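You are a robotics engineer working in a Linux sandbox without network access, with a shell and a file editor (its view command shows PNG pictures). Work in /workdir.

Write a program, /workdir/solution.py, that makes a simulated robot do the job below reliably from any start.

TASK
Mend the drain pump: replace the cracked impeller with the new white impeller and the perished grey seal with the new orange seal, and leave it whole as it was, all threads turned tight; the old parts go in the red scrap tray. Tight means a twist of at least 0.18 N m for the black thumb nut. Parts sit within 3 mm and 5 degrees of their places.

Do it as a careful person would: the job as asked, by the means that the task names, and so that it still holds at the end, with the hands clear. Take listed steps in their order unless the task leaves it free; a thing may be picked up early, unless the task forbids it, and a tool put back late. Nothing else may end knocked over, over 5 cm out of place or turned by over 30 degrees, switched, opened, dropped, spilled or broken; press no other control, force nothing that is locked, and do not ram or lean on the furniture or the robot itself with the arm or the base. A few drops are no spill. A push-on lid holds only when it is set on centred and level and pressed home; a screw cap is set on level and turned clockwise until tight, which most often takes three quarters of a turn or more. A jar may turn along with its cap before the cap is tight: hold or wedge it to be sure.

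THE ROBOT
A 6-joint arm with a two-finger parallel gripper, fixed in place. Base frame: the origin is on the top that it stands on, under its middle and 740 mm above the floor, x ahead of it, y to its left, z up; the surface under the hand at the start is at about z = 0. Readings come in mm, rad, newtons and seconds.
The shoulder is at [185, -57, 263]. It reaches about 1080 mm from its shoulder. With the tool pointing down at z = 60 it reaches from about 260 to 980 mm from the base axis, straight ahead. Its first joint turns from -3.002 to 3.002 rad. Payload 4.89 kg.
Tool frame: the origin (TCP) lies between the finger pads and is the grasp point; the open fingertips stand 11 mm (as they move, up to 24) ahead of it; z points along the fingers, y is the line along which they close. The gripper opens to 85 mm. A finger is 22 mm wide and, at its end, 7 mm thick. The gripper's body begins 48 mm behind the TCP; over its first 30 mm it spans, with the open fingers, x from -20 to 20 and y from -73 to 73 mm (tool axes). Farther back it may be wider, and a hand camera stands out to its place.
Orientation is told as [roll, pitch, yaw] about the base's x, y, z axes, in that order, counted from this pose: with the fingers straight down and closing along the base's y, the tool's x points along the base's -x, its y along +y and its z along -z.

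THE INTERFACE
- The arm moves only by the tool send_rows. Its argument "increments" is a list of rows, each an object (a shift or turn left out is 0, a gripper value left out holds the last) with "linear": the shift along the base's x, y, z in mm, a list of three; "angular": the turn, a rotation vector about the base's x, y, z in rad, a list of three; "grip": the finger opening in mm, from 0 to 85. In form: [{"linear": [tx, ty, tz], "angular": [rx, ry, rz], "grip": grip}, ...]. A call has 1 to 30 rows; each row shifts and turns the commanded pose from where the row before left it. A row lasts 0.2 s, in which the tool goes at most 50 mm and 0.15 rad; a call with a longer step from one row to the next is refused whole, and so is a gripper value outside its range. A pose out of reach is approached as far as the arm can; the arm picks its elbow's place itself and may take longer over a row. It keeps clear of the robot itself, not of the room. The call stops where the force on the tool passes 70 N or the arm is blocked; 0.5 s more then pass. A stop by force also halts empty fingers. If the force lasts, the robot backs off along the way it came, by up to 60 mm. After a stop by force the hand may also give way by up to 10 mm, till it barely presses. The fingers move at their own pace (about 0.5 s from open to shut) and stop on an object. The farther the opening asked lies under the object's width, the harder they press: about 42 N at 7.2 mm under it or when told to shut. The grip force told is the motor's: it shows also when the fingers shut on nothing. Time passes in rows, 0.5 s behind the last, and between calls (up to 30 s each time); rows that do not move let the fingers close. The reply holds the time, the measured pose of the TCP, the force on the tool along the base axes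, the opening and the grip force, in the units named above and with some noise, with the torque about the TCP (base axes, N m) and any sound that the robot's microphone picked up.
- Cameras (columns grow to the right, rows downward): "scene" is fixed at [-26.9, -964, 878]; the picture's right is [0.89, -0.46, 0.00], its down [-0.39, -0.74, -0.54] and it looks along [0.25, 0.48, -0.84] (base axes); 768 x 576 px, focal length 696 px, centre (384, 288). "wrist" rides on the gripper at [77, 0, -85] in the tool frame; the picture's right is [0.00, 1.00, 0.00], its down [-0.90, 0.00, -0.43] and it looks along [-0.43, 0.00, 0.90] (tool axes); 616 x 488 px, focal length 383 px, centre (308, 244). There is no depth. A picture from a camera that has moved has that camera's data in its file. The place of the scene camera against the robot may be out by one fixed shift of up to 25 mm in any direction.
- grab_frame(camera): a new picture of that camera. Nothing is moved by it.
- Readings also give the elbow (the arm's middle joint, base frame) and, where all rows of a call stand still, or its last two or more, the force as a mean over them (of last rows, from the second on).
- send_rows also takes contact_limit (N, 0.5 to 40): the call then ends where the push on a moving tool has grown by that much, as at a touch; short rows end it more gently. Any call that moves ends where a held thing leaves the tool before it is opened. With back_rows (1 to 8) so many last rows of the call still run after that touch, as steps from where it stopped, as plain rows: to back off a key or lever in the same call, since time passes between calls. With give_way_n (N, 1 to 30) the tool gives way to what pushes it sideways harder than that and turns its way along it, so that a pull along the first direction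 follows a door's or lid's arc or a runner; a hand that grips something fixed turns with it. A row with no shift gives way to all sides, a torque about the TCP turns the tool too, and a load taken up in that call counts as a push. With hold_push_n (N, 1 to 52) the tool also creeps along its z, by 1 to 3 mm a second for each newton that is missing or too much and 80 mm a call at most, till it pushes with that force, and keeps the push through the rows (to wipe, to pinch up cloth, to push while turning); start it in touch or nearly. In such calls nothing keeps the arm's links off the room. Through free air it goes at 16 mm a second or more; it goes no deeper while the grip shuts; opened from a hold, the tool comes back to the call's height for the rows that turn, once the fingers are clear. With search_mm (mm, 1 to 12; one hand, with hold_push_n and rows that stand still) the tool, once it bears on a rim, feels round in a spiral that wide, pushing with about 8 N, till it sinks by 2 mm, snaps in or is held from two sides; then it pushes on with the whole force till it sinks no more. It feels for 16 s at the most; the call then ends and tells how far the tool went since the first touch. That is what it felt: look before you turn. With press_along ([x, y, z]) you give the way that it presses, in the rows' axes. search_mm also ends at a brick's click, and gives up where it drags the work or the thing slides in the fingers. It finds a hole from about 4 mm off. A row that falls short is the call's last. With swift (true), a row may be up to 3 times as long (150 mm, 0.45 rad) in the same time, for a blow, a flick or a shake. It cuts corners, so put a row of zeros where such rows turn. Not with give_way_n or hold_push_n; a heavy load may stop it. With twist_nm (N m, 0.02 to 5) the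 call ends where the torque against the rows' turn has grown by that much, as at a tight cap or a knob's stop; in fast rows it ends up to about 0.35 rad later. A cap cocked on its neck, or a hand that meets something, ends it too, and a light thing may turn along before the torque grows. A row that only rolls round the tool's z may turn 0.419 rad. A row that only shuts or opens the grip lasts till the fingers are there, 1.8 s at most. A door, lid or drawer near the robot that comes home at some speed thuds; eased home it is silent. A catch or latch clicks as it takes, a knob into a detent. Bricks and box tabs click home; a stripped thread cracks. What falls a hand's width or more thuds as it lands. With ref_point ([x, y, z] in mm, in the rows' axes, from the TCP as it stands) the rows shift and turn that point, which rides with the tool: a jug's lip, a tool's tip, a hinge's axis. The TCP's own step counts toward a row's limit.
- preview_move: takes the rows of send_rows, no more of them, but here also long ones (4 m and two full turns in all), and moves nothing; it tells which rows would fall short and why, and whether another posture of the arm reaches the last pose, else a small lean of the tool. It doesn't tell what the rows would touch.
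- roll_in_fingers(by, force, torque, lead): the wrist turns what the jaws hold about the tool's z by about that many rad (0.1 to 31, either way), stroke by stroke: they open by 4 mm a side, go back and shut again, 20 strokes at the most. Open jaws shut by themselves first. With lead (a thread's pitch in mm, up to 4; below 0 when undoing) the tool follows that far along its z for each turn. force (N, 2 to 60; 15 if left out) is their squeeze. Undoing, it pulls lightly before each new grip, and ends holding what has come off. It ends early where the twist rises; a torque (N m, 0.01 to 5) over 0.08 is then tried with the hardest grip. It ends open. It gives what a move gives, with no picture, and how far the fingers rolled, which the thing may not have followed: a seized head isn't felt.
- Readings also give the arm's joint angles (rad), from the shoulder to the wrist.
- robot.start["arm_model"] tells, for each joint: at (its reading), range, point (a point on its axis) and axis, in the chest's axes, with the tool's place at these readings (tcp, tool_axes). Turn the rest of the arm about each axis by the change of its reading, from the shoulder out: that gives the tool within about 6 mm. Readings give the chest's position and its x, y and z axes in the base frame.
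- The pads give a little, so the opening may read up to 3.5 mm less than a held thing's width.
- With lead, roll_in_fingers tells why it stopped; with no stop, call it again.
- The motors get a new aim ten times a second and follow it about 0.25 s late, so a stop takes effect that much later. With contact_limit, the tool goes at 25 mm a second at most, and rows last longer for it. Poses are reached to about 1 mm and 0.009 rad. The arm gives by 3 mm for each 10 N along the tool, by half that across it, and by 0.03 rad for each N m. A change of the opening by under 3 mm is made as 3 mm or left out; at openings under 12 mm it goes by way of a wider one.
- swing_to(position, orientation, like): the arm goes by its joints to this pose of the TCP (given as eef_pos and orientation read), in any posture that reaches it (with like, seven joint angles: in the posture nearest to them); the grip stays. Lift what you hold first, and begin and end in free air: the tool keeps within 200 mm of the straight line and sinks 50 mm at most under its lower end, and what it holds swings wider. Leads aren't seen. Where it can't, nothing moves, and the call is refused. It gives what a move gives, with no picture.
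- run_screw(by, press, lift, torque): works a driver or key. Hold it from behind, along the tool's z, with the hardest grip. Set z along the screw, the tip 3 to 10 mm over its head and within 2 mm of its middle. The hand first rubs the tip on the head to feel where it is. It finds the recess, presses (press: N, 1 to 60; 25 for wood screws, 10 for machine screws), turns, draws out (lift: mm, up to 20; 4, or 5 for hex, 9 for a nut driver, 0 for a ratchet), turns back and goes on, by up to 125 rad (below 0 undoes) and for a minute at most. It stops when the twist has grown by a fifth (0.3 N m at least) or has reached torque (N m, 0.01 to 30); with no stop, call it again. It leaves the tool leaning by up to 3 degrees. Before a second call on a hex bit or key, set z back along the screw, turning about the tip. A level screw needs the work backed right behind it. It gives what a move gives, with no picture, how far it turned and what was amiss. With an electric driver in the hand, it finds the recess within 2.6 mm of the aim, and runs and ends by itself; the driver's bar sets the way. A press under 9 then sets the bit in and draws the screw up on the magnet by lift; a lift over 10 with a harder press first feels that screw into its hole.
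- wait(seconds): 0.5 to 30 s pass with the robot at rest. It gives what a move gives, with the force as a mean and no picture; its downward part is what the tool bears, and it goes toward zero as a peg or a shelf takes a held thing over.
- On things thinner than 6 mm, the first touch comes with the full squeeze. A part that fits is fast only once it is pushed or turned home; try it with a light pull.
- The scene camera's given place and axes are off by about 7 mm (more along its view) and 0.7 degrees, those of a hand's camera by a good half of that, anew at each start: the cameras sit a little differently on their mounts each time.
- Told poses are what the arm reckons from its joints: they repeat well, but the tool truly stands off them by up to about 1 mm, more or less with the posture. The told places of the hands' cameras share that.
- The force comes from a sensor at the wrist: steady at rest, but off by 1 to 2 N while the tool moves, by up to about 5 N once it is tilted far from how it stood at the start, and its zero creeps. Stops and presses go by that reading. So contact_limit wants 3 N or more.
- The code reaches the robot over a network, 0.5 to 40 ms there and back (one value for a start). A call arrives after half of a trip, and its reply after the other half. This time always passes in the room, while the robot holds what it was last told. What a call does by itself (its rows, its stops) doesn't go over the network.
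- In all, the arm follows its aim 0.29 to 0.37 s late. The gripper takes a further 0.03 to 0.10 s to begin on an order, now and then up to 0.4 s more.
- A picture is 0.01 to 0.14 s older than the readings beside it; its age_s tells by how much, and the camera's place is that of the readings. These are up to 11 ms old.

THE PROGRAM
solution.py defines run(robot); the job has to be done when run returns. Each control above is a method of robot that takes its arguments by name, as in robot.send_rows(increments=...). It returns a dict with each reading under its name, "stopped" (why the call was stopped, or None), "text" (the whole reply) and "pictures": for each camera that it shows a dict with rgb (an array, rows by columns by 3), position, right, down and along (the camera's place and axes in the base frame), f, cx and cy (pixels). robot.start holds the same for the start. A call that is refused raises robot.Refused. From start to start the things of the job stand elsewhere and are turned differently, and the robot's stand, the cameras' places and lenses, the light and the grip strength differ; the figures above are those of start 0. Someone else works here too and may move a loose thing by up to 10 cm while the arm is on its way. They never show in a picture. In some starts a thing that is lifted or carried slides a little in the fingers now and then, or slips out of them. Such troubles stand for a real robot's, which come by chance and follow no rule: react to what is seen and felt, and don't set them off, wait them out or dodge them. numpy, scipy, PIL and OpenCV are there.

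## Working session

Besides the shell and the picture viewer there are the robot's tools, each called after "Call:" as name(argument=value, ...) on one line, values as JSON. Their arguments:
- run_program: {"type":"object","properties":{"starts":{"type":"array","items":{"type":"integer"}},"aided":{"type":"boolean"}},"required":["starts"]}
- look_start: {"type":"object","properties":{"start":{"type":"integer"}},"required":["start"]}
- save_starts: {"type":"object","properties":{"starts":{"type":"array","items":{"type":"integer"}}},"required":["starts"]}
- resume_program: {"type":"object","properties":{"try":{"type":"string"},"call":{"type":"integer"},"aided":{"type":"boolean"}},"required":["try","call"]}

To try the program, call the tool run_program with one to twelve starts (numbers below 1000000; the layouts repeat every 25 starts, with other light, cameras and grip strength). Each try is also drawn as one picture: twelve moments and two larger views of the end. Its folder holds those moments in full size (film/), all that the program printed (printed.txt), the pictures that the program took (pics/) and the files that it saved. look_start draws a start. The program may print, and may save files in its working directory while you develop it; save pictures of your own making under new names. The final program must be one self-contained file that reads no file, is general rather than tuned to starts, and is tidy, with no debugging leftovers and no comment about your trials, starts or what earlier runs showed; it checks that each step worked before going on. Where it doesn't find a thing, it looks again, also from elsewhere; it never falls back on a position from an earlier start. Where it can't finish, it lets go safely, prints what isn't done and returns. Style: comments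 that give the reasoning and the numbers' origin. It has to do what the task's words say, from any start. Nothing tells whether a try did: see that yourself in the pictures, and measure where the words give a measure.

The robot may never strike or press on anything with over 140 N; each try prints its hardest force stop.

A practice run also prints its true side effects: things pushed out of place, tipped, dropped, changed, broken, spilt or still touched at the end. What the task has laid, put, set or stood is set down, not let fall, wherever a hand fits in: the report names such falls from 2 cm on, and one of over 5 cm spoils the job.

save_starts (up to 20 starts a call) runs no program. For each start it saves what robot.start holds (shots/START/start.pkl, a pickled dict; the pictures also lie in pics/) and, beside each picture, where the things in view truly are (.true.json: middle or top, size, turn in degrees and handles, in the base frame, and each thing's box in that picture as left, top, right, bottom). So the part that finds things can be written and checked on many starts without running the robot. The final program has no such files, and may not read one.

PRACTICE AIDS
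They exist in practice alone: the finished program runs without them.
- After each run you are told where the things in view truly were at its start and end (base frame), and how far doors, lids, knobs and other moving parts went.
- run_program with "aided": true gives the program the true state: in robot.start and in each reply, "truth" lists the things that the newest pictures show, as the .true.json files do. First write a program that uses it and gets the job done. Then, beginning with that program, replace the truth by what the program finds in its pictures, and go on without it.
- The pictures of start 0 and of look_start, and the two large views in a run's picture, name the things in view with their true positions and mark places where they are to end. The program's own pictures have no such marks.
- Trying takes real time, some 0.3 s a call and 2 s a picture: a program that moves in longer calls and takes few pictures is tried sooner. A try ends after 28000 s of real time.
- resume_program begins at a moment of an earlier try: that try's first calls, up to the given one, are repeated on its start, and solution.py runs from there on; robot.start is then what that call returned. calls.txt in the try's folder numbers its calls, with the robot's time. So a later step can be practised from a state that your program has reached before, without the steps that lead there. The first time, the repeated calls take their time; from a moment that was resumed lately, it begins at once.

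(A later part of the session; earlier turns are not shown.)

Call:
run_program(starts=[45,46,48,49,50,51,52,53,54,55,56,57])

```text
start 45: the program ran to its end; ended at 944 s after 558 calls; force stops 0; side effects: none; picture: runs/027_start45/film.png
truly, at the start (base frame, mm): pump motor middle [294.0, -434.0, 70.0], turned -72.0 degrees; new orange seal middle [306.0, -228.0, 15.0], turned 84.0 degrees; grey pump chamber middle [281.0, -438.0, 110.0], turned -72.0 degrees; new white impeller middle [145.0, -518.0, 21.0], turned 17.0 degrees; black thumb nut middle [277.0, -382.0, 126.0], turned -72.0 degrees; black thumb nut middle [310.0, -485.0, 126.0], turned -72.0 degrees; cracked impeller middle [294.0, -434.0, 100.0], turned -72.0 degrees; tray top [242.0, -628.0, 13.0], turned 9.0 degrees; drain pump leaflet middle [547.0, -398.0, 133.0], turned -86.0 degrees; pump repair board middle [283.0, -482.0, 5.0], turned -86.0 degrees
truly, at the end (base frame, mm): pump motor middle [294.0, -433.0, 70.0], turned -72.0 degrees; grey pump chamber middle [282.0, -438.0, 110.0], turned -73.0 degrees; new white impeller middle [294.0, -433.0, 100.0], turned 16.0 degrees; black thumb nut middle [278.0, -382.0, 126.0], turned 164.0 degrees; black thumb nut middle [311.0, -485.0, 126.0], turned 100.0 degrees; cracked impeller middle [206.0, -634.0, 25.0], turned 0.0 degrees; perished grey seal middle [271.0, -625.0, 19.0], turned -32.0 degrees; tray top [242.0, -628.0, 13.0], turned 9.0 degrees; pump repair board middle [283.0, -482.0, 5.0], turned -86.0 degrees; drain pump leaflet middle [547.0, -398.0, 133.0], turned -86.0 degrees; red scrap tray middle [242.0, -628.0, 23.0], turned 9.0 degrees
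The pump is mended.
t 944 wall 1685 cpu 19 calls 558

start 46: the program ran to its end; ended at 938 s after 583 calls; force stops 0; side effects: none; picture: runs/027_start46/film.png
truly, at the start (base frame, mm): pump motor middle [325.0, -413.0, 70.0], turned -94.0 degrees; new orange seal middle [338.0, -198.0, 15.0], turned 42.0 degrees; grey pump chamber middle [312.0, -412.0, 110.0], turned -94.0 degrees; new white impeller middle [156.0, -445.0, 21.0], turned 16.0 degrees; black thumb nut middle [329.0, -359.0, 126.0], turned -94.0 degrees; black thumb nut middle [322.0, -467.0, 126.0], turned -94.0 degrees; tray top [255.0, -664.0, 13.0], turned -86.0 degrees; drain pump leaflet middle [573.0, -425.0, 133.0], turned -84.0 degrees
truly, at the end (base frame, mm): pump motor middle [326.0, -413.0, 70.0], turned -94.0 degrees; grey pump chamber middle [313.0, -412.0, 110.0], turned -94.0 degrees; new white impeller middle [326.0, -413.0, 100.0], turned -4.0 degrees; black thumb nut middle [329.0, -359.0, 126.0], turned 64.0 degrees; black thumb nut middle [322.0, -467.0, 126.0], turned 173.0 degrees; cracked impeller middle [259.0, -702.0, 25.0], turned -90.0 degrees; perished grey seal middle [254.0, -637.0, 19.0], turned -120.0 degrees; tray top [255.0, -664.0, 13.0], turned -86.0 degrees; pump repair board middle [292.0, -451.0, 5.0], turned -86.0 degrees; drain pump leaflet middle [573.0, -425.0, 133.0], turned -84.0 degrees; red scrap tray middle [255.0, -664.0, 23.0], turned -86.0 degrees
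The pump is mended.
t 938 wall 1679 cpu 20 calls 583

start 48: the program ran to its end; ended at 989 s after 574 calls; force stops 0; side effects: none; picture: runs/027_start48/film.png
truly, at the start (base frame, mm): pump motor middle [262.0, -445.0, 70.0], turned -98.0 degrees; new orange seal middle [359.0, -282.0, 15.0], turned -151.0 degrees; grey pump chamber middle [249.0, -443.0, 110.0], turned -98.0 degrees; new white impeller middle [306.0, -154.0, 21.0], turned -22.0 degrees; black thumb nut middle [269.0, -392.0, 126.0], turned -98.0 degrees; black thumb nut middle [255.0, -499.0, 126.0], turned -98.0 degrees; cracked impeller middle [262.0, -445.0, 100.0], turned -98.0 degrees; tray top [192.0, -641.0, 13.0], turned -93.0 degrees; pump repair board middle [254.0, -435.0, 5.0], turned -93.0 degrees; red scrap tray middle [192.0, -641.0, 23.0], turned -93.0 degrees; drain pump leaflet middle [541.0, -468.0, 133.0], turned -97.0 degrees
truly, at the end (base frame, mm): pump motor middle [262.0, -445.0, 70.0], turned -98.0 degrees; grey pump chamber middle [249.0, -444.0, 110.0], turned -98.0 degrees; new white impeller middle [262.0, -445.0, 100.0], turned -8.0 degrees; black thumb nut middle [269.0, -392.0, 126.0], turned 113.0 degrees; black thumb nut middle [255.0, -499.0, 126.0], turned 170.0 degrees; cracked impeller middle [190.0, -679.0, 25.0], turned -89.0 degrees; perished grey seal middle [194.0, -614.0, 19.0], turned -120.0 degrees; tray top [192.0, -641.0, 13.0], turned -93.0 degrees; pump repair board middle [254.0, -435.0, 5.0], turned -93.0 degrees; drain pump leaflet middle [541.0, -468.0, 133.0], turned -97.0 degrees; red scrap tray middle [192.0, -641.0, 23.0], turned -93.0 degrees
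Mishap: the picture doesn't show the chamber.
The pump is mended.
t 989 wall 1743 cpu 35 calls 574

start 49: the program ran to its end; ended at 925 s after 594 calls; force stops 0; side effects: none; picture: runs/027_start49/film.png
truly, at the start (base frame, mm): pump motor middle [289.0, -543.0, 70.0], turned -82.0 degrees; new orange seal middle [408.0, -333.0, 15.0], turned 26.0 degrees; grey pump chamber middle [276.0, -545.0, 110.0], turned -82.0 degrees; new white impeller middle [141.0, -550.0, 21.0], turned 120.0 degrees; black thumb nut middle [282.0, -490.0, 126.0], turned -82.0 degrees; black thumb nut middle [296.0, -597.0, 126.0], turned -82.0 degrees; tray top [205.0, -750.0, 13.0], turned -95.0 degrees; drain pump leaflet middle [555.0, -521.0, 133.0], turned -93.0 degrees; pump repair board middle [273.0, -545.0, 5.0], turned -95.0 degrees
truly, at the end (base frame, mm): pump motor middle [290.0, -543.0, 70.0], turned -82.0 degrees; grey pump chamber middle [277.0, -545.0, 110.0], turned -82.0 degrees; new white impeller middle [290.0, -543.0, 100.0], turned 99.0 degrees; black thumb nut middle [282.0, -490.0, 126.0], turned -24.0 degrees; black thumb nut middle [297.0, -597.0, 126.0], turned 8.0 degrees; cracked impeller middle [202.0, -788.0, 25.0], turned -89.0 degrees; perished grey seal middle [207.0, -722.0, 19.0], turned -91.0 degrees; tray top [205.0, -750.0, 13.0], turned -95.0 degrees; pump repair board middle [273.0, -545.0, 5.0], turned -95.0 degrees; drain pump leaflet middle [555.0, -521.0, 133.0], turned -93.0 degrees; red scrap tray middle [205.0, -750.0, 23.0], turned -95.0 degrees
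The pump is mended.
t 925 wall 1683 cpu 20 calls 594

start 50: the program ran to its end; ended at 962 s after 567 calls; force stops 0; side effects: none; picture: runs/027_start50/film.png
truly, at the start (base frame, mm): pump motor middle [246.0, -473.0, 70.0], turned -76.0 degrees; new orange seal middle [366.0, -293.0, 15.0], turned -47.0 degrees; grey pump chamber middle [233.0, -476.0, 110.0], turned -76.0 degrees; new white impeller middle [128.0, -357.0, 21.0], turned -79.0 degrees; black thumb nut middle [233.0, -420.0, 126.0], turned -76.0 degrees; black thumb nut middle [259.0, -525.0, 126.0], turned -76.0 degrees; tray top [192.0, -734.0, 13.0], turned -94.0 degrees
truly, at the end (base frame, mm): pump motor middle [246.0, -473.0, 70.0], turned -76.0 degrees; grey pump chamber middle [234.0, -476.0, 110.0], turned -77.0 degrees; new white impeller middle [246.0, -473.0, 100.0], turned -77.0 degrees; black thumb nut middle [234.0, -420.0, 126.0], turned 59.0 degrees; black thumb nut middle [259.0, -525.0, 126.0], turned 58.0 degrees; cracked impeller middle [189.0, -773.0, 25.0], turned -90.0 degrees; perished grey seal middle [194.0, -707.0, 19.0], turned -88.0 degrees; tray top [192.0, -735.0, 13.0], turned -94.0 degrees; pump repair board middle [257.0, -529.0, 5.0], turned -94.0 degrees; drain pump leaflet middle [527.0, -518.0, 133.0], turned -94.0 degrees; red scrap tray middle [192.0, -735.0, 23.0], turned -94.0 degrees
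The pump is mended.
t 962 wall 1730 cpu 21 calls 567

start 51: the program ran to its end; ended at 929 s after 574 calls; force stops 0; side effects: none; picture: runs/027_start51/film.png
truly, at the start (base frame, mm): pump motor middle [267.0, -441.0, 70.0], turned -72.0 degrees; new orange seal middle [396.0, -329.0, 15.0], turned 28.0 degrees; grey pump chamber middle [254.0, -445.0, 110.0], turned -72.0 degrees; new white impeller middle [286.0, -196.0, 21.0], turned 70.0 degrees; black thumb nut middle [250.0, -390.0, 126.0], turned -72.0 degrees; black thumb nut middle [283.0, -492.0, 126.0], turned -72.0 degrees; cracked impeller middle [267.0, -441.0, 100.0], turned -72.0 degrees; tray top [298.0, -694.0, 13.0], turned -85.0 degrees; pump repair board middle [329.0, -481.0, 5.0], turned -85.0 degrees; drain pump leaflet middle [593.0, -406.0, 133.0], turned -85.0 degrees; red scrap tray middle [298.0, -694.0, 23.0], turned -85.0 degrees
truly, at the end (base frame, mm): pump motor middle [266.0, -441.0, 70.0], turned -72.0 degrees; grey pump chamber middle [254.0, -445.0, 110.0], turned -73.0 degrees; new white impeller middle [266.0, -441.0, 100.0], turned 19.0 degrees; black thumb nut middle [249.0, -390.0, 126.0], turned 170.0 degrees; black thumb nut middle [283.0, -492.0, 126.0], turned 15.0 degrees; cracked impeller middle [301.0, -732.0, 25.0], turned -90.0 degrees; perished grey seal middle [295.0, -668.0, 19.0], turned -61.0 degrees; tray top [297.0, -695.0, 13.0], turned -85.0 degrees; pump repair board middle [329.0, -481.0, 5.0], turned -85.0 degrees; red scrap tray middle [297.0, -695.0, 23.0], turned -85.0 degrees; drain pump leaflet middle [593.0, -406.0, 133.0], turned -85.0 degrees
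The pump is mended.
t 929 wall 1610 cpu 20 calls 574

start 52: the program ran to its end; ended at 932 s after 548 calls; force stops 0; side effects: none; picture: runs/027_start52/film.png
truly, at the start (base frame, mm): pump motor middle [292.0, -550.0, 70.0], turned -60.0 degrees; new orange seal middle [335.0, -393.0, 15.0], turned -142.0 degrees; grey pump chamber middle [280.0, -557.0, 110.0], turned -60.0 degrees; new white impeller middle [215.0, -262.0, 21.0], turned -56.0 degrees; black thumb nut middle [265.0, -504.0, 126.0], turned -60.0 degrees; black thumb nut middle [319.0, -597.0, 126.0], turned -60.0 degrees; tray top [240.0, -754.0, 13.0], turned -91.0 degrees
truly, at the end (base frame, mm): pump motor middle [292.0, -550.0, 70.0], turned -60.0 degrees; grey pump chamber middle [281.0, -557.0, 110.0], turned -60.0 degrees; new white impeller middle [292.0, -550.0, 100.0], turned -60.0 degrees; black thumb nut middle [265.0, -503.0, 126.0], turned -158.0 degrees; black thumb nut middle [319.0, -597.0, 126.0], turned 90.0 degrees; cracked impeller middle [239.0, -790.0, 25.0], turned -90.0 degrees; perished grey seal middle [241.0, -725.0, 19.0], turned -62.0 degrees; tray top [240.0, -754.0, 13.0], turned -91.0 degrees; pump repair board middle [294.0, -545.0, 5.0], turned -91.0 degrees; red scrap tray middle [240.0, -754.0, 23.0], turned -91.0 degrees; drain pump leaflet middle [575.0, -490.0, 133.0], turned -92.0 degrees
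The pump is mended.
t 932 wall 1655 cpu 20 calls 548

start 53: the program ran to its end; ended at 964 s after 571 calls; force stops 0; side effects: none; picture: runs/027_start53/film.png
truly, at the start (base frame, mm): pump motor middle [266.0, -504.0, 70.0], turned -108.0 degrees; new orange seal middle [340.0, -339.0, 15.0], turned -110.0 degrees; grey pump chamber middle [253.0, -500.0, 110.0], turned -108.0 degrees; new white impeller middle [190.0, -361.0, 21.0], turned -116.0 degrees; black thumb nut middle [283.0, -452.0, 126.0], turned -108.0 degrees; black thumb nut middle [250.0, -555.0, 126.0], turned -108.0 degrees; tray top [216.0, -738.0, 13.0], turned -94.0 degrees; drain pump leaflet middle [552.0, -531.0, 133.0], turned -94.0 degrees; pump repair board middle [282.0, -533.0, 5.0], turned -94.0 degrees
truly, at the end (base frame, mm): pump motor middle [266.0, -503.0, 70.0], turned -108.0 degrees; grey pump chamber middle [254.0, -500.0, 110.0], turned -108.0 degrees; new white impeller middle [266.0, -503.0, 100.0], turned -108.0 degrees; black thumb nut middle [283.0, -452.0, 126.0], turned -89.0 degrees; black thumb nut middle [250.0, -555.0, 126.0], turned 157.0 degrees; cracked impeller middle [213.0, -776.0, 25.0], turned -89.0 degrees; perished grey seal middle [219.0, -710.0, 19.0], turned -122.0 degrees; tray top [216.0, -738.0, 13.0], turned -94.0 degrees; pump repair board middle [282.0, -532.0, 5.0], turned -94.0 degrees; drain pump leaflet middle [552.0, -531.0, 133.0], turned -94.0 degrees; red scrap tray middle [216.0, -738.0, 23.0], turned -94.0 degrees
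The pump is mended.
t 964 wall 1709 cpu 20 calls 571

start 54: the program ran to its end; ended at 946 s after 584 calls; force stops 0; side effects: none; picture: runs/027_start54/film.png
truly, at the start (base frame, mm): pump motor middle [224.0, 478.0, 70.0], turned 110.0 degrees; new orange seal middle [212.0, 278.0, 15.0], turned 69.0 degrees; grey pump chamber middle [237.0, 482.0, 110.0], turned 110.0 degrees; new white impeller middle [309.0, 310.0, 21.0], turned -157.0 degrees; black thumb nut middle [243.0, 427.0, 126.0], turned 110.0 degrees; black thumb nut middle [206.0, 528.0, 126.0], turned 110.0 degrees; tray top [285.0, 676.0, 13.0], turned 95.0 degrees; pump repair board middle [255.0, 462.0, 5.0], turned 95.0 degrees; red scrap tray middle [285.0, 676.0, 23.0], turned 95.0 degrees
truly, at the end (base frame, mm): pump motor middle [224.0, 478.0, 70.0], turned 110.0 degrees; grey pump chamber middle [237.0, 483.0, 110.0], turned 110.0 degrees; new white impeller middle [224.0, 478.0, 100.0], turned -159.0 degrees; black thumb nut middle [243.0, 427.0, 126.0], turned 93.0 degrees; black thumb nut middle [206.0, 529.0, 126.0], turned -121.0 degrees; cracked impeller middle [289.0, 636.0, 25.0], turned 90.0 degrees; perished grey seal middle [284.0, 702.0, 19.0], turned 118.0 degrees; tray top [285.0, 676.0, 13.0], turned 95.0 degrees; pump repair board middle [255.0, 462.0, 5.0], turned 95.0 degrees; drain pump leaflet middle [-32.0, 460.0, 133.0], turned 95.0 degrees; red scrap tray middle [285.0, 676.0, 23.0], turned 95.0 degrees
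The pump is mended.
t 946 wall 1725 cpu 20 calls 584

start 55: the program ran to its end; ended at 933 s after 582 calls; force stops 0; side effects: none; picture: runs/027_start55/film.png
truly, at the start (base frame, mm): pump motor middle [295.0, -431.0, 70.0], turned -66.0 degrees; new orange seal middle [323.0, -270.0, 15.0], turned -19.0 degrees; grey pump chamber middle [283.0, -437.0, 110.0], turned -66.0 degrees; new white impeller middle [242.0, -281.0, 21.0], turned 1.0 degrees; black thumb nut middle [273.0, -382.0, 126.0], turned -66.0 degrees; black thumb nut middle [317.0, -480.0, 126.0], turned -66.0 degrees; tray top [299.0, -641.0, 13.0], turned -161.0 degrees
truly, at the end (base frame, mm): pump motor middle [296.0, -431.0, 70.0], turned -66.0 degrees; grey pump chamber middle [285.0, -437.0, 110.0], turned -66.0 degrees; new white impeller middle [296.0, -431.0, 100.0], turned 24.0 degrees; black thumb nut middle [274.0, -382.0, 126.0], turned 26.0 degrees; black thumb nut middle [318.0, -480.0, 126.0], turned 113.0 degrees; cracked impeller middle [264.0, -653.0, 25.0], turned -1.0 degrees; perished grey seal middle [326.0, -632.0, 19.0], turned -121.0 degrees; tray top [299.0, -641.0, 13.0], turned -161.0 degrees; pump repair board middle [332.0, -486.0, 5.0], turned -86.0 degrees; red scrap tray middle [299.0, -641.0, 23.0], turned -161.0 degrees; drain pump leaflet middle [599.0, -429.0, 133.0], turned -86.0 degrees
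The pump is mended.
t 933 wall 1658 cpu 20 calls 582

start 56: the program ran to its end; ended at 990 s after 597 calls; force stops 0; side effects: none; picture: runs/027_start56/film.png
truly, at the start (base frame, mm): pump motor middle [304.0, -432.0, 70.0], turned -133.0 degrees; new orange seal middle [358.0, -267.0, 15.0], turned 151.0 degrees; grey pump chamber middle [294.0, -423.0, 110.0], turned -133.0 degrees; new white impeller middle [218.0, -256.0, 21.0], turned 110.0 degrees; black thumb nut middle [341.0, -392.0, 126.0], turned -133.0 degrees; black thumb nut middle [267.0, -471.0, 126.0], turned -133.0 degrees; tray top [270.0, -693.0, 13.0], turned -91.0 degrees; red scrap tray middle [270.0, -693.0, 23.0], turned -91.0 degrees
truly, at the end (base frame, mm): pump motor middle [304.0, -432.0, 70.0], turned -133.0 degrees; grey pump chamber middle [294.0, -424.0, 110.0], turned -133.0 degrees; new white impeller middle [304.0, -432.0, 100.0], turned 137.0 degrees; black thumb nut middle [341.0, -392.0, 126.0], turned 51.0 degrees; black thumb nut middle [267.0, -472.0, 126.0], turned 93.0 degrees; cracked impeller middle [269.0, -731.0, 25.0], turned -89.0 degrees; perished grey seal middle [270.0, -665.0, 19.0], turned -157.0 degrees; tray top [270.0, -693.0, 13.0], turned -91.0 degrees; pump repair board middle [322.0, -484.0, 5.0], turned -91.0 degrees; drain pump leaflet middle [595.0, -440.0, 133.0], turned -91.0 degrees; red scrap tray middle [270.0, -693.0, 23.0], turned -91.0 degrees
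Mishap: the picture doesn't show the new seal.
The pump is mended.
t 990 wall 1802 cpu 25 calls 597

start 57: the program ran to its end; ended at 915 s after 560 calls; force stops 0; side effects: none; picture: runs/027_start57/film.png
truly, at the start (base frame, mm): pump motor middle [291.0, -440.0, 70.0], turned -75.0 degrees; new orange seal middle [325.0, -283.0, 15.0], turned 109.0 degrees; grey pump chamber middle [278.0, -443.0, 110.0], turned -75.0 degrees; new white impeller middle [166.0, -534.0, 21.0], turned -28.0 degrees; black thumb nut middle [277.0, -388.0, 126.0], turned -75.0 degrees; black thumb nut middle [305.0, -492.0, 126.0], turned -75.0 degrees; tray top [253.0, -703.0, 13.0], turned -89.0 degrees
truly, at the end (base frame, mm): pump motor middle [291.0, -440.0, 70.0], turned -75.0 degrees; grey pump chamber middle [278.0, -444.0, 110.0], turned -75.0 degrees; new white impeller middle [291.0, -440.0, 100.0], turned 14.0 degrees; black thumb nut middle [277.0, -388.0, 126.0], turned 89.0 degrees; black thumb nut middle [305.0, -492.0, 126.0], turned 71.0 degrees; cracked impeller middle [253.0, -740.0, 25.0], turned -90.0 degrees; perished grey seal middle [252.0, -676.0, 19.0], turned -90.0 degrees; tray top [253.0, -703.0, 13.0], turned -89.0 degrees; pump repair board middle [300.0, -493.0, 5.0], turned -89.0 degrees; drain pump leaflet middle [569.0, -448.0, 133.0], turned -90.0 degrees; red scrap tray middle [253.0, -703.0, 23.0], turned -89.0 degrees
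The pump is mended.
t 915 wall 1634 cpu 20 calls 560
```

View /workdir/runs/027_start48/film.png

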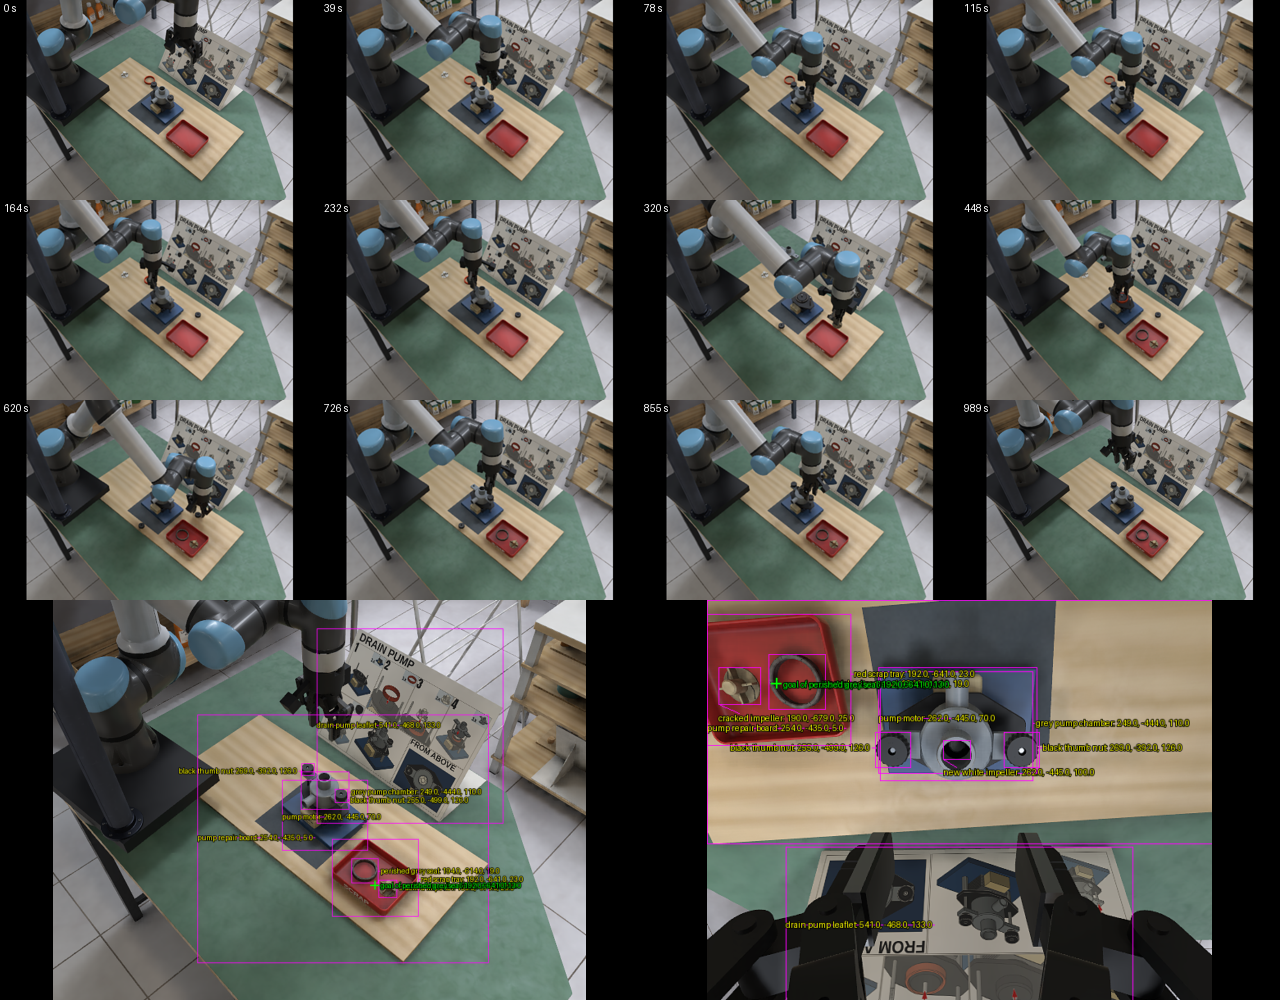

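```bash
cd /workdir; cat dev/key.sh dev/brief.sh; cat dev/trace.py; for s in 48 56; do echo == $s; grep -n -i -E "mishap|record|found|locate" runs/027_start$s/log.txt | cut -c1-170 | head -40; done
```

```text
#!/bin/bash
# key.sh log from to : only the decisions, and the truth after the last move before each
awk -v a=${2:-0} -v b=${3:-9999} '$1>=a && $1<=b' $1 | sed -E -e 's/^ *([0-9]+) +[0-9.]+ w *[0-9]+ +/\1 /' -e 's/, /,/g' -e 's/\.0([],)])/\1/g' | awk '/TRUTH/{k=$3 $4; t[k]=$0; next} /= hunt|< best|> (recover|locate|survey|search|set_down|insert|park|lay_in|put_on|put_aside|discard|close_on)|HARNESS|! (put_on|put_aside|discard|recover)/{for(k in t){print "    " t[k]}; delete t; print}' | cut -c1-${W:-150}
#!/bin/bash
# brief.sh log from to : compact view
awk -v a=${2:-0} -v b=${3:-9999} '$1>=a && $1<=b' $1 | sed -E -e 's/^ *([0-9]+) +[0-9.]+ w *[0-9]+ /\1/' -e 's/\(View\) Shape //' -e 's/the force on the tool changed by as much.*/TOUCH/' -e 's/the torque grew.*/TWIST/' -e "s/\{'contact_limit'[^}]*\}//" -e 's/, /,/g' | grep -v -E '> (check_load|follow|record|lower|ease|best|feel)|< (lower False|follow True|line_up)|picture wrist' | cut -c1-${W:-170}


# ---- development tracing (not part of the final program) ----
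import functools, pickle, time, traceback, os
cv2.setNumThreads(1)
_T0 = time.time(); _LOG = open('log.txt', 'a', buffering=1); _D = [0]; _N = [0]; _TRUTH = {}; _CLK = [0.0]; _JOB = [None]
def _f(x):
    if isinstance(x, Pose): return '<%.1f %.1f %.1f y%.3f l%.3f>' % (*x.p, x.yaw, min(x.lean, x.tilt) if x.lean < 1.1 or x.tilt < 1.1 else x.tilt) + ("v" if x.lean < 1.1 else "")
    if isinstance(x, Thing): return x.name
    if isinstance(x, (float, np.floating)): return '%.2f' % x
    if isinstance(x, np.ndarray): return str(np.round(x, 2).tolist()) if x.size < 8 else 'arr'
    if isinstance(x, (tuple, list)): return '(' + ', '.join(_f(q) for q in x[:6]) + ')'
    if isinstance(x, (str, int, bool, np.bool_)) or x is None: return str(x)
    return type(x).__name__
def _log(*a): _LOG.write('%4d %6.1f w%4.0f ' % (_N[0], _CLK[0], time.time() - _T0) + ' ' * _D[0] + ' '.join(a) + '\n')
def _wrap(owner, name, enter=True):
    fn = owner[name] if isinstance(owner, dict) else getattr(owner, name)
    @functools.wraps(fn)
    def w(*a, **k):
        args = ' '.join(_f(q) for q in a if not isinstance(q, (Cell, Arm)) and not callable(q) or isinstance(q, Pose))
        if enter: _log('>', name, args)
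        _D[0] += enter
        try: r = fn(*a, **k)
        except Exception as e:
            _D[0] -= enter; _log('!', name, repr(e)); raise
        _D[0] -= enter
        if not enter: _log('=', name, args, '->', _f(r))
        elif r is not None: _log('<', name, _f(r))
        return r
    owner.__setitem__(name, w) if isinstance(owner, dict) else setattr(owner, name, w)
class _Spy:
    def __init__(self, robot): self._r = robot; self.start = robot.start; self.Refused = robot.Refused
    def __getattr__(self, name):
        def call(**k):
            r = getattr(self._r, name)(**k); _N[0] += 1; _CLK[0] = r.get('clock', _CLK[0])
            if name == 'grab_frame':
                j = _JOB[0]
                pickle.dump(dict(n=_N[0], camera=k['camera'], tool=(j.arm.tool.p, j.arm.tool.R), opening=j.arm.opening, fault=j.fault, gains=j.gains, truth=r.get('truth'), load=j.load and j.load.name, held=j.held and (j.held.p, j.held.R)), open('views.pkl', 'ab'))
                _log('. picture', k['camera'])
            elif name == 'preview_move': _log('. preview', str(r.get('would fall short', 'ok'))[:150])
            else:
                extra = {q: v for q, v in r.items() if q not in ('stopped', 'text', 'clock', 'eef_pos', 'orientation', 'contact_force', 'mean force', 'torque', 'grip_width', 'grip_force', 'joint angles', 'elbow', 'chest position', 'chest axes', 'truth', 'pictures', "joints allow a turn about the tool's z of") and not q.startswith('stopped')}
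                _log('.', '%dr' % len(k.get('increments', ())), str(r['eef_pos']), str(r['orientation']), 'F' + str(r.get('mean force', r['contact_force'])), 'Tz%.2f g%.1f/%.0f j%.2f' % (r['torque'][2], r['grip_width'], r['grip_force'], r['joint angles'][6]), (r['stopped'] or '')[8:60], str({q: v for q, v in k.items() if q != 'increments'} or ''), str(extra or '')[:300])
            seen = {}
            for t in r.get('truth') or []:
                seen.setdefault(t['name'], []).append((t.get('centre', t.get('top')), t.get('yaw'), t.get('tilt')))
            for q, v in seen.items():
                new = [x for x in v if x not in _TRUTH.get(q, [])]
                if new: _log('    TRUTH', q, str(new))
                _TRUTH[q] = v if len(v) > 1 or 'nut' not in q else (v + [x for x in _TRUTH.get(q, []) if x not in v])[:2]
            return r
        return call
for _c in (Job, Handling):
    for _n, _v in list(vars(_c).items()):
        if callable(_v) and _n not in ('over_pump', 'over_shaft', 'grasp_at', 'at_nut', '__init__', 'steps', 'persist', 'take_off', 'room_for', 'grasp_options', 'laying_options', 'fits_on'): _wrap(_c, _n)
for _n in ('find_pump', 'calibrate', 'spot', 'search', 'follow', 'line_up', 'check_load', 'record', 'survey', 'locate', 'found', 'on_seat'): _wrap(Cell, _n)
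for _n in ('lower', 'feel', 'press', 'ease'): _wrap(Arm, _n)
_fit = fit
_wrap(globals(), 'fit', False); _wrap(globals(), 'sightings', False)
_through = Hunt.through
def _hunt(self, middles):
    global fit
    keep, fit = fit, _fit; t = time.process_time()
    try: r = _through(self, middles)
    finally: fit = keep
    _log('= hunt', _f(self.pose), _f(self.merit), 'cpu %.0f' % (time.process_time() - t)); return r
Hunt.through = _hunt
_init = Cell.__init__
def _new(self, robot): _JOB[0] = self; _init(self, robot)
Cell.__init__ = _new
_run = run
def run(robot):
    try: _run(_Spy(robot))
    except Exception:
        _LOG.write(traceback.format_exc()); print(traceback.format_exc()[-600:])
    print('t %.0f wall %.0f cpu %.0f calls %d' % (_CLK[0], time.time() - _T0, time.process_time(), _N[0]))
== 48
144:  66  123.6 w 221    > record first thumb nut hand
183:  78  143.5 w 251     > record first thumb nut loose <325.6 -605.3 9.0 y3.142 l0.000>
272: 130  239.3 w 421    > record second thumb nut hand
311: 142  258.5 w 454     > record second thumb nut loose <117.6 -445.3 9.0 y-2.618 l0.000>
344: 154  274.7 w 476     > record chamber hand
393: 166  295.7 w 512     > record chamber loose <501.6 -153.3 0.0 y-1.571 l0.000>
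427: 178  313.6 w 531     > record cracked impeller hand
480: 191  333.6 w 565     > record cracked impeller tray <189.6 -679.5 13.0 y-1.570 l0.000>
541: 216  369.1 w 613     > record perished seal hand
584: 229  388.9 w 646     > record perished seal tray <193.5 -613.8 13.0 y-2.096 l0.001>
615: 242  409.6 w 667      > record new seal hand
653: 253  426.2 w 697    > record new seal pump None
718: 286  474.1 w 779      > record new impeller hand
766: 297  492.6 w 815    > record new impeller pump None
836: 320  524.4 w 867  > locate chamber
846: 328  538.1 w 898   > found chamber <551.8 -176.0 0.1 y-1.576 l0.002> <501.6 -154.2 0.0 y-1.573 l0.000>
847: 328  538.1 w 898    > record chamber loose <551.9 -176.0 0.0 y-1.576 l0.000>
871: 337  566.4 w 927      > record chamber hand
927: 355  597.4 w 999    > record chamber pump None
971: 371  625.4 w1033      > record first thumb nut hand
1009: 382  642.5 w1067    > record first thumb nut pump None
1103: 435  741.2 w1246      > record second thumb nut hand
1141: 446  759.8 w1281    > record second thumb nut pump None
== 56
130:  62  116.6 w 210    > record first thumb nut hand
169:  74  134.9 w 238     > record first thumb nut loose <400.5 -524.3 9.0 y3.142 l0.000>
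250: 123  226.7 w 396    > record second thumb nut hand
289: 135  245.3 w 426     > record second thumb nut loose <132.5 -432.3 0.0 y-3.142 l0.000>
322: 147  261.5 w 444     > record chamber hand
371: 159  281.5 w 482     > record chamber loose <88.5 -552.3 0.0 y-3.142 l0.000>
405: 171  297.2 w 502     > record cracked impeller hand
458: 184  316.3 w 534     > record cracked impeller tray <269.8 -731.3 13.0 y-1.570 l0.001>
519: 209  350.5 w 578     > record perished seal hand
562: 222  369.9 w 610     > record perished seal tray <270.2 -665.6 13.0 y-2.618 l0.000>
600: 236  394.2 w 631  > locate new seal
610: 244  406.9 w 649   > found new seal <397.4 -305.7 9.1 y-0.036 l0.012> <369.6 -277.4 9.0 y-0.002 l0.000>
611: 244  406.9 w 649    > record new seal loose <397.4 -305.7 9.0 y1.684 l0.000>
635: 253  425.5 w 670      > record new seal hand
673: 264  444.7 w 701    > record new seal pump None
741: 299  491.9 w 800      > record new impeller hand
789: 310  509.2 w 833    > record new impeller pump None
861: 337  543.8 w 886      > record chamber hand
917: 355  572.6 w 947    > record chamber pump None
960: 370  593.7 w 971      > record first thumb nut hand
1021: 389  620.5 w1021    > record first thumb nut pump None
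1118: 445  720.4 w1204      > record second thumb nut hand
1179: 464  747.4 w1261    > record second thumb nut pump None
```

```bash
cd /workdir && W=200 dev/brief.sh runs/027_start56/log.txt 226 254; grep -n -E "spot|sightings" runs/027_start56/log.txt | cut -c1-200 | head; W=200 dev/brief.sh runs/027_start56/log.txt 370 392;  W=200 dev/brief.sh runs/027_start56/log.txt 445 466
```

```text
226    . preview ok
226   < best (<379.0 -279.7 39.3 y-2.095 l0.000>v,Grasp)
226   > line_up new seal 16
227    . 4r [281.2,-686.0,201.9] [0.012,0.005,-2.616] F[0.6,-0.7,-0.1] Tz-0.01 g14.0/0 j1.17   
228    . 12r [379.3,-280.1,202.1] [-0.001,-0.009,-2.091] F[0.6,-0.5,1.1] Tz0.00 g16.8/0 j1.06   
229    . 13r [378.6,-280.2,74.5] [-0.003,0.002,-2.093] F[0.6,-0.4,1.2] Tz0.00 g16.8/0 j1.05   
230     = fit <357.9 -267.6 9.0 y-0.001 l0.000> -> (<358.2 -268.1 9.0 y-0.001 l0.000>,0.15)
230     = fit <369.9 -277.0 9.0 y-0.001 l0.000> -> (<369.6 -277.4 9.0 y-0.002 l0.000>,0.98)
231    . 4r [378.7,-279.3,200.4] [-0.003,0.002,-2.093] F[1.1,-0.8,0.1] Tz-0.01 g16.8/0 j1.05   
232    . 2r [390.6,-290.2,200.2] [0.005,0.003,-2.102] F[0.5,-0.8,1.0] Tz-0.01 g16.8/0 j1.07   
233    . 13r [390.6,-290.9,74.9] [-0.003,0.002,-2.093] F[0.2,-0.6,1.1] Tz0.00 g16.8/0 j1.06   
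234     = fit <369.6 -277.4 9.0 y-0.002 l0.000> -> (<369.3 -277.8 9.0 y-0.002 l0.000>,0.02)
234     = fit <365.3 -265.4 9.0 y-0.002 l0.000> -> (<365.2 -265.7 9.0 y-0.002 l0.000>,0.08)
234    < follow False
234   ! line_up Lost("the picture doesn't show the new seal")
234  ! pick_up Lost("the picture doesn't show the new seal")
234 ! fetch Lost("the picture doesn't show the new seal")
234! put_on Lost("the picture doesn't show the new seal")
234> recover Lost
234 > withdraw 
235  . 1r [390.5,-290.9,74.8] [-0.003,0.002,-2.093] F[0.16,-0.54,0.91] Tz0.00 g22.8/0 j1.06   
236  . 4r [390.4,-290.2,199.4] [-0.003,0.002,-2.093] F[0.2,-0.1,-0.1] Tz0.00 g22.8/0 j1.06   
236 > locate new seal
237  . 11r [368.3,-276.3,255.2] [0.002,-0.002,2.871] F[0.6,-0.9,-0.1] Tz0.00 g0.0/40 j2.35   
239  . 13r [368.8,-276.5,215.7] [-0.002,-0.004,-1.862] F[1.0,-0.5,0.8] Tz0.00 g0.0/41 j0.81   
241  . 13r [368.9,-276.4,214.5] [0.001,0.0,-0.255] F[0.8,-0.1,0.9] Tz0.00 g0.0/40 j-0.81   
243  . 13r [368.9,-276.3,255.2] [0.0,0.001,1.286] F[0.8,-0.4,0.6] Tz-0.02 g0.0/40 j-2.34   
244  = hunt <397.4 -305.7 9.1 y-0.036 l0.012> 1.43 cpu 4
244  > found new seal <397.4 -305.7 9.1 y-0.036 l0.012> <369.6 -277.4 9.0 y-0.002 l0.000>
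244> put_on new seal
244 > fetch new seal
244  > pick_up new seal
245    . preview ok
245   < best (<383.0 -286.1 39.3 y0.637 l0.000>v,Grasp)
245   > line_up new seal 16
246    . 6r [382.9,-286.0,200.3] [0.003,0.002,0.644] F[0.9,-0.8,0.1] Tz0.00 g16.0/0 j-1.68   
247    . 13r [382.8,-286.3,74.3] [0.003,0.002,0.637] F[0.9,-1.1,1.0] Tz0.00 g16.0/0 j-1.68   
248     = fit <397.4 -305.7 9.0 y1.684 l0.000> -> (<397.1 -305.8 9.0 y1.685 l0.000>,0.97)
248   > close_on new seal Grasp <382.6 -286.3 39.3 y0.638 l0.000>v <397.1 -305.8 9.0 y1.685 l0.000>
249     . 7r [382.9,-286.4,46.7] [-0.003,-0.003,0.637] F[0.7,-0.6,1.3] Tz0.00 g16.0/0 j-1.68   
250     . 2r [382.2,-286.4,42.8] [-0.003,-0.003,0.637] F[0.6,-0.4,1.2] Tz-0.01 g16.0/0 j-1.68   
251     . 3r [382.4,-286.6,39.0] [0.004,0.002,0.637] F[0.9,-0.6,0.3] Tz0.00 g16.0/0 j-1.68   
252    . 2r [382.4,-286.7,39.0] [0.004,0.002,0.637] F[0.95,-0.36,0.61] Tz0.00 g6.8/49 j-1.68   
253    . 2r [382.4,-286.7,39.0] [0.004,0.002,0.637] F[0.94,-0.34,0.63] Tz0.00 g6.8/50 j-1.68   
253    > lift new seal Grasp <397.1 -305.8 9.0 y1.685 l0.000>
254      = fit <-0.5 -24.3 29.9 y-1.048 l0.004>v (1,0.50,0,0,0,0) -> (<-0.1 -24.4 29.9 y-1.048 l0.004>v,0.97)
254      = fit <0.1 -24.3 29.9 y-1.048 l0.004>v (2,1,2,0.02,0.05,0) -> (<-0.3 -24.6 30.0 y-1.049 l0.019>v,0.97)
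254      = fit <1.2 -23.8 26.9 y-1.048 l0.004>v (2,1,2,0.02,0.05,0) -> (<-0.3 -24.6 30.0 y-1.049 l0.019>v,0.97)
254      = fit <-1.7 -25.5 32.9 y-1.048 l0.004>v (2,1,2,0.02,0.05,0) -> (<-0.3 -24.6 30.0 y-1.049 l0.019>v,0.97)
254      = fit <-2.9 -26.7 35.9 y-1.048 l0.004>v (2,1,2,0.02,0.05,0) -> (<-0.3 -24.6 30.0 y-1.049 l0.019>v,0.97)
12:   3    3.4 w   7   = sightings (View) pump Chart arr -> ((0.77, <303.7 -434.0 0.0 y-2.316 l0.000>), (0.30, <264.7 -475.9 0.0 y0.839 l0.000>), (0.26, <337.5 -395.9 0.0 y0.818 l0.000>), (0.25, <262.
36:  20   29.6 w  41  > spot scrap tray (View, View, View, View)
40:  20   29.6 w  42   = sightings (View, View, View, View) scrap tray Chart arr -> ((0.64, <269.8 -693.7 9.0 y1.560 l0.000>), (0.35, <268.2 -760.2 9.0 y1.537 l0.000>), (0.22, <270.6 -637.2 9.0 y1.543
41:  20   29.6 w  42  < spot True
42:  20   29.6 w  42  > spot new seal (View, View, View, View)
49:  20   29.6 w  43   = sightings (View, View, View, View) new seal Chart arr -> ((0.89, <357.9 -267.6 9.0 y-0.001 l0.000>), (0.32, <301.7 -649.5 9.0 y-0.000 l0.000>), (0.29, <238.5 -636.9 9.0 y-0.00
50:  20   29.6 w  43  < spot True
51:  20   29.6 w  43  > spot new impeller (View, View, View, View)
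58:  20   29.6 w  43   = sightings (View, View, View, View) new impeller Chart arr -> ((0.89, <218.5 -257.2 9.0 y0.355 l0.000>), (0.10, <290.7 -92.2 0.0 y0.867 l0.000>), (0.05, <236.3 112.0 0.0 y-0.00
59:  20   29.6 w  43  < spot True
370    . 2r [402.0,-523.8,39.0] [-0.003,0.0,0.007] F[0.88,-0.15,1.61] Tz0.02 g26.8/48 j-1.22   
370    > lift first thumb nut Grasp <401.1 -523.8 9.0 y-3.141 l0.000>
371      = fit <0.9 0.0 30.0 y-3.135 l0.003>v (1,0.50,0,0,0,0) -> (<1.0 -0.1 30.0 y-3.135 l0.003>v,0.80)
371      = fit <0.9 0.0 30.0 y-3.135 l0.003>v (2,1,2,0.02,0.05,0) -> (<0.5 -0.0 30.4 y-3.135 l0.014>v,0.78)
371      = fit <3.2 0.0 27.0 y-3.135 l0.003>v (2,1,2,0.02,0.05,0) -> (<1.5 -0.4 29.5 y-3.135 l0.012>v,0.78)
371      = fit <-1.4 -0.5 33.0 y-3.135 l0.003>v (2,1,2,0.02,0.05,0) -> (<0.5 -0.0 30.4 y-3.135 l0.014>v,0.78)
371      = fit <-4.4 -0.6 36.0 y-3.135 l0.003>v (2,1,2,0.02,0.05,0) -> (<-5.2 -0.5 37.0 y-3.135 l0.016>v,0.61)
372      . 10r [401.4,-523.8,64.4] [-0.003,0.0,0.007] F[1.1,0.1,0.2] Tz0.00 g26.8/48 j-1.22   
372     < feel False
372 > insert first thumb nut 131.00
372  > line_up pump
373   . 5r [401.2,-524.1,200.5] [-0.003,0.0,0.007] F[0.5,0.2,0.0] Tz-0.02 g26.8/48 j-1.22   
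374   . 18r [267.9,-473.2,200.3] [-0.003,0.0,-2.313] F[0.7,0.0,0.8] Tz-0.01 g26.8/48 j0.90   
375   . 3r [267.9,-472.9,174.7] [-0.003,0.0,-2.304] F[0.3,-0.7,1.5] Tz0.01 g26.8/48 j0.89   
376    = fit <1.0 -0.1 30.0 y-3.135 l0.003>v (1,0.50,0,0,0,0) -> (<0.9 0.2 30.0 y-3.135 l0.003>v,0.85)
376    = fit <1.0 -0.1 30.0 y-3.135 l0.003>v (2,1,2,0.02,0.05,0) -> (<1.3 0.1 29.3 y-3.135 l0.004>v,0.84)
376    = fit <-1.3 -0.1 33.0 y-3.135 l0.003>v (2,1,2,0.02,0.05,0) -> (<1.3 0.1 29.3 y-3.135 l0.004>v,0.84)
376    = fit <3.2 0.5 27.0 y-3.135 l0.003>v (2,1,2,0.02,0.05,0) -> (<1.3 0.1 29.3 y-3.135 l0.004>v,0.84)
376    = fit <-4.3 -0.1 36.0 y-3.135 l0.003>v (2,1,2,0.02,0.05,0) -> (<1.3 0.1 29.3 y-3.135 l0.004>v,0.84)
376    = fit <304.7 -432.4 0.0 y-2.314 l0.000> -> (<304.9 -432.3 0.0 y-2.317 l0.000>,0.86)
377   . 1r [267.0,-472.5,171.5] [-0.004,0.0,-2.313] F[0.7,0.0,0.9] Tz0.01 g26.8/49 j0.89   
378   . 2r [268.0,-473.2,165.7] [-0.004,0.0,-2.313] F[0.8,-0.6,0.9] Tz0.00 g26.8/48 j0.89   
379   . 2r [267.6,-471.4,163.5] [-0.004,0.0,-2.313] F[0.4,-0.7,1.7] Tz0.00 g26.8/48 j0.89   
380   . 13r [267.5,-471.6,158.8] [-0.004,0.0,-2.313] F[0.6,-1.4,0.3] Tz0.00 g26.8/48 j0.89 in row 6: TOUCH
380  < feel True
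381  . 2r [267.6,-472.4,175.9] [-0.002,-0.002,-2.304] F[0.1,-0.3,0.2] Tz-0.01 g26.8/48 j0.89   
381  > line_up pump
382   . 1r [267.4,-472.3,174.6] [-0.001,-0.002,-2.312] F[0.1,-0.2,0.2] Tz0.00 g26.8/48 j0.89   
383    = fit <0.9 0.2 30.0 y-3.135 l0.003>v (1,0.50,0,0,0,0) -> (<1.0 0.3 30.0 y-3.135 l0.003>v,0.85)
383    = fit <0.9 0.2 30.0 y-3.135 l0.003>v (2,1,2,0.02,0.05,0) -> (<1.5 0.4 29.3 y-3.135 l0.004>v,0.82)
383    = fit <-0.9 0.2 33.0 y-3.135 l0.003>v (2,1,2,0.02,0.05,0) -> (<1.5 0.4 29.3 y-3.135 l0.003>v,0.82)
383    = fit <3.1 0.2 27.0 y-3.135 l0.003>v (2,1,2,0.02,0.05,0) -> (<1.5 0.4 29.3 y-3.135 l0.003>v,0.84)
383    = fit <-3.8 0.2 36.0 y-3.135 l0.003>v (2,1,2,0.02,0.05,0) -> (<1.5 0.4 29.3 y-3.135 l0.003>v,0.82)
383    = fit <304.9 -432.3 0.0 y-2.317 l0.000> -> (<305.2 -432.3 0.0 y-2.317 l0.000>,0.86)
384   . 1r [267.8,-473.3,170.9] [-0.001,-0.002,-2.312] F[0.4,-0.3,0.5] Tz0.00 g26.8/48 j0.89   
385   . 2r [267.2,-472.4,166.0] [-0.004,0.007,-2.313] F[0.5,-0.3,1.0] Tz0.01 g26.8/48 j0.89   
386   . 3r [268.2,-472.5,163.8] [-0.002,-0.002,-2.312] F[0.9,-0.7,1.2] Tz0.01 g26.8/48 j0.90   
387   . 13r [268.1,-472.8,159.5] [-0.002,-0.002,-2.312] F[0.7,-0.8,1.0] Tz-0.01 g26.8/49 j0.90 in row 6: TOUCH
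387  < feel True
388  . 5r [267.2,-472.6,153.2] [-0.002,-0.003,-2.312] F[-0.58,1.29,7.17] Tz0.02 g26.8/49 j0.89 in row 5: it sank and bears again,or is held from t {'hold_push_n': 8,'search_mm': 3} {'the tool went sin
388  > let_go pump
389    . 2r [267.2,-472.6,153.2] [-0.002,-0.003,-2.312] F[0.64,-0.51,1.19] Tz0.02 g26.8/48 j0.89   
390   . 1r [267.2,-472.6,153.2] [-0.002,-0.003,-2.312] F[0.48,-0.21,0.9] Tz0.01 g35.6/0 j0.89   
391   . 4r [267.1,-472.6,187.8] [-0.002,-0.003,-2.312] F[0.9,-0.4,1.1] Tz-0.01 g35.6/0 j0.89   
391 > run_down first thumb nut
391  > reach_nut first thumb nut -2.85
391   > line_up pump 38
392    . 2r [267.3,-472.6,200.7] [-0.002,-0.003,-2.312] F[-0.2,0.2,0.8] Tz-0.02 g35.6/0 j0.89   
445    . 2r [133.0,-432.4,30.5] [0.0,0.0,2.094] F[0.42,-0.01,1.75] Tz0.02 g26.8/44 j2.48   
445    > lift second thumb nut Grasp <133.0 -432.2 0.0 y3.140 l0.000>
446      = fit <-0.2 -0.0 30.5 y-1.046 l0.000>v (1,0.50,0,0,0,0) -> (<0.2 -0.2 30.5 y-1.046 l0.000>v,0.75)
446      = fit <0.4 -0.0 30.5 y-1.046 l0.000>v (2,1,2,0.02,0.05,0) -> (<0.8 -0.2 29.6 y-1.046 l0.001>v,0.73)
446      = fit <2.6 -0.0 27.5 y-1.046 l0.000>v (2,1,2,0.02,0.05,0) -> (<0.8 -0.2 29.6 y-1.046 l0.002>v,0.73)
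446      = fit <-1.9 -0.0 33.5 y-1.046 l0.000>v (2,1,2,0.02,0.05,0) -> (<0.8 -0.2 29.6 y-1.046 l0.002>v,0.73)
446      = fit <-7.4 -0.6 39.5 y-1.046 l0.000>v (2,1,2,0.02,0.05,0) -> (<-5.7 -0.1 37.1 y-1.046 l0.025>v,0.55)
447      . 10r [133.1,-432.0,54.9] [0.0,0.0,2.094] F[-0.1,-0.5,0.5] Tz0.00 g26.8/44 j2.48   
447     < feel False
447 > insert second thumb nut 131.00
447  > line_up pump
448   . 5r [133.2,-431.8,200.6] [0.0,0.0,2.094] F[0.2,-0.3,1.0] Tz0.00 g26.8/44 j2.48   
449   . 15r [341.6,-393.3,200.8] [0.0,0.002,-2.313] F[0.2,-0.4,1.0] Tz0.00 g26.8/44 j1.08   
450   . 3r [341.7,-393.1,175.4] [0.0,0.002,-2.314] F[0.8,-0.1,1.1] Tz0.02 g26.8/44 j1.08   
451    = fit <0.2 -0.2 30.5 y-1.046 l0.000>v (1,0.50,0,0,0,0) -> (<-0.1 -0.2 30.5 y-1.046 l0.000>v,0.82)
451    = fit <0.2 -0.2 30.5 y-1.046 l0.000>v (2,1,2,0.02,0.05,0) -> (<0.6 -0.1 29.6 y-1.046 l0.003>v,0.75)
451    = fit <2.4 -0.2 27.5 y-1.046 l0.000>v (2,1,2,0.02,0.05,0) -> (<0.6 -0.2 29.6 y-1.046 l0.003>v,0.75)
451    = fit <-2.2 -0.2 33.5 y-1.046 l0.000>v (2,1,2,0.02,0.05,0) -> (<-0.9 -0.1 31.1 y-1.045 l0.025>v,0.82)
451    = fit <-5.1 -0.2 36.5 y-1.046 l0.000>v (2,1,2,0.02,0.05,0) -> (<-0.9 -0.1 31.1 y-1.045 l0.025>v,0.82)
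451    = fit <305.1 -432.4 0.0 y-2.315 l0.000> -> (<304.6 -432.8 0.0 y-2.316 l0.000>,0.86)
452   . 1r [341.5,-392.9,171.1] [-0.002,0.002,-2.314] F[-0.1,-1.2,0.4] Tz0.02 g26.8/44 j1.08   
453   . 2r [341.0,-393.6,167.1] [0.002,-0.007,-2.314] F[0.1,-0.9,1.3] Tz0.01 g26.8/43 j1.09   
454   . 3r [341.2,-393.6,163.3] [0.0,0.002,-2.314] F[-0.1,-0.4,1.2] Tz0.00 g26.8/44 j1.08   
455   . 12r [341.4,-393.6,160.2] [0.0,0.002,-2.314] F[0.5,-0.4,2.0] Tz0.02 g26.8/44 j1.08 in row 5: TOUCH
455  < feel True
456  . 2r [340.9,-392.7,175.8] [0.0,0.002,-2.314] F[0.7,-0.4,0.9] Tz-0.01 g26.8/43 j1.08   
456  > line_up pump
457   . 1r [340.9,-392.7,175.7] [0.0,0.002,-2.314] F[0.8,-0.4,1.2] Tz-0.01 g26.8/44 j1.08   
458    = fit <-0.1 -0.2 30.5 y-1.046 l0.000>v (1,0.50,0,0,0,0) -> (<0.0 0.1 30.5 y-1.046 l0.000>v,0.84)
458    = fit <-0.1 0.4 30.5 y-1.046 l0.000>v (2,1,2,0.02,0.05,0) -> (<0.7 0.2 29.6 y-1.046 l0.004>v,0.75)
458    = fit <2.2 0.4 27.5 y-1.046 l0.000>v (2,1,2,0.02,0.05,0) -> (<0.6 0.2 29.7 y-1.046 l0.006>v,0.76)
458    = fit <-2.4 -0.2 33.5 y-1.046 l0.000>v (2,1,2,0.02,0.05,0) -> (<0.6 0.1 29.6 y-1.046 l0.005>v,0.75)
458    = fit <-5.4 -0.2 36.5 y-1.046 l0.000>v (2,1,2,0.02,0.05,0) -> (<0.6 0.2 29.6 y-1.046 l0.006>v,0.75)
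458    = fit <304.6 -432.8 0.0 y-2.316 l0.000> -> (<304.6 -432.9 0.0 y-2.315 l0.000>,0.84)
459   . 2r [341.6,-393.9,171.2] [0.0,0.002,-2.314] F[0.3,-0.5,0.9] Tz0.02 g26.8/44 j1.08   
460   . 2r [340.3,-393.3,166.3] [0.003,-0.007,-2.314] F[0.8,-1.1,1.3] Tz0.01 g26.8/44 j1.08   
461   . 2r [342.0,-393.0,163.3] [0.0,0.002,-2.314] F[0.3,-0.2,1.8] Tz0.01 g26.8/43 j1.08   
462   . 12r [341.9,-392.9,159.5] [0.0,0.002,-2.314] F[1.4,-1.1,0.9] Tz0.01 g26.8/44 j1.08 in row 5: TOUCH
462  < feel True
463  . 5r [341.2,-392.4,153.6] [0.007,0.0,-2.323] F[-0.04,0.63,7.43] Tz0.00 g26.8/43 j1.09 in row 5: it sank and bears again,or is held from t {'hold_push_n': 8,'search_mm': 3} {'the tool went since t
463  > let_go pump
464    . 2r [341.2,-392.4,153.6] [0.007,0.0,-2.323] F[1.04,-1.22,0.81] Tz0.00 g26.8/43 j1.09   
465   . 1r [341.2,-392.3,153.6] [0.007,0.0,-2.323] F[0.7,-0.74,0.68] Tz0.01 g36.4/0 j1.09   
466   . 4r [341.5,-392.1,188.4] [0.007,0.0,-2.323] F[0.3,-0.5,1.0] Tz0.01 g36.4/0 j1.09   
466 > run_down second thumb nut
466  > reach_nut second thumb nut -2.85
466   > line_up pump 38
```

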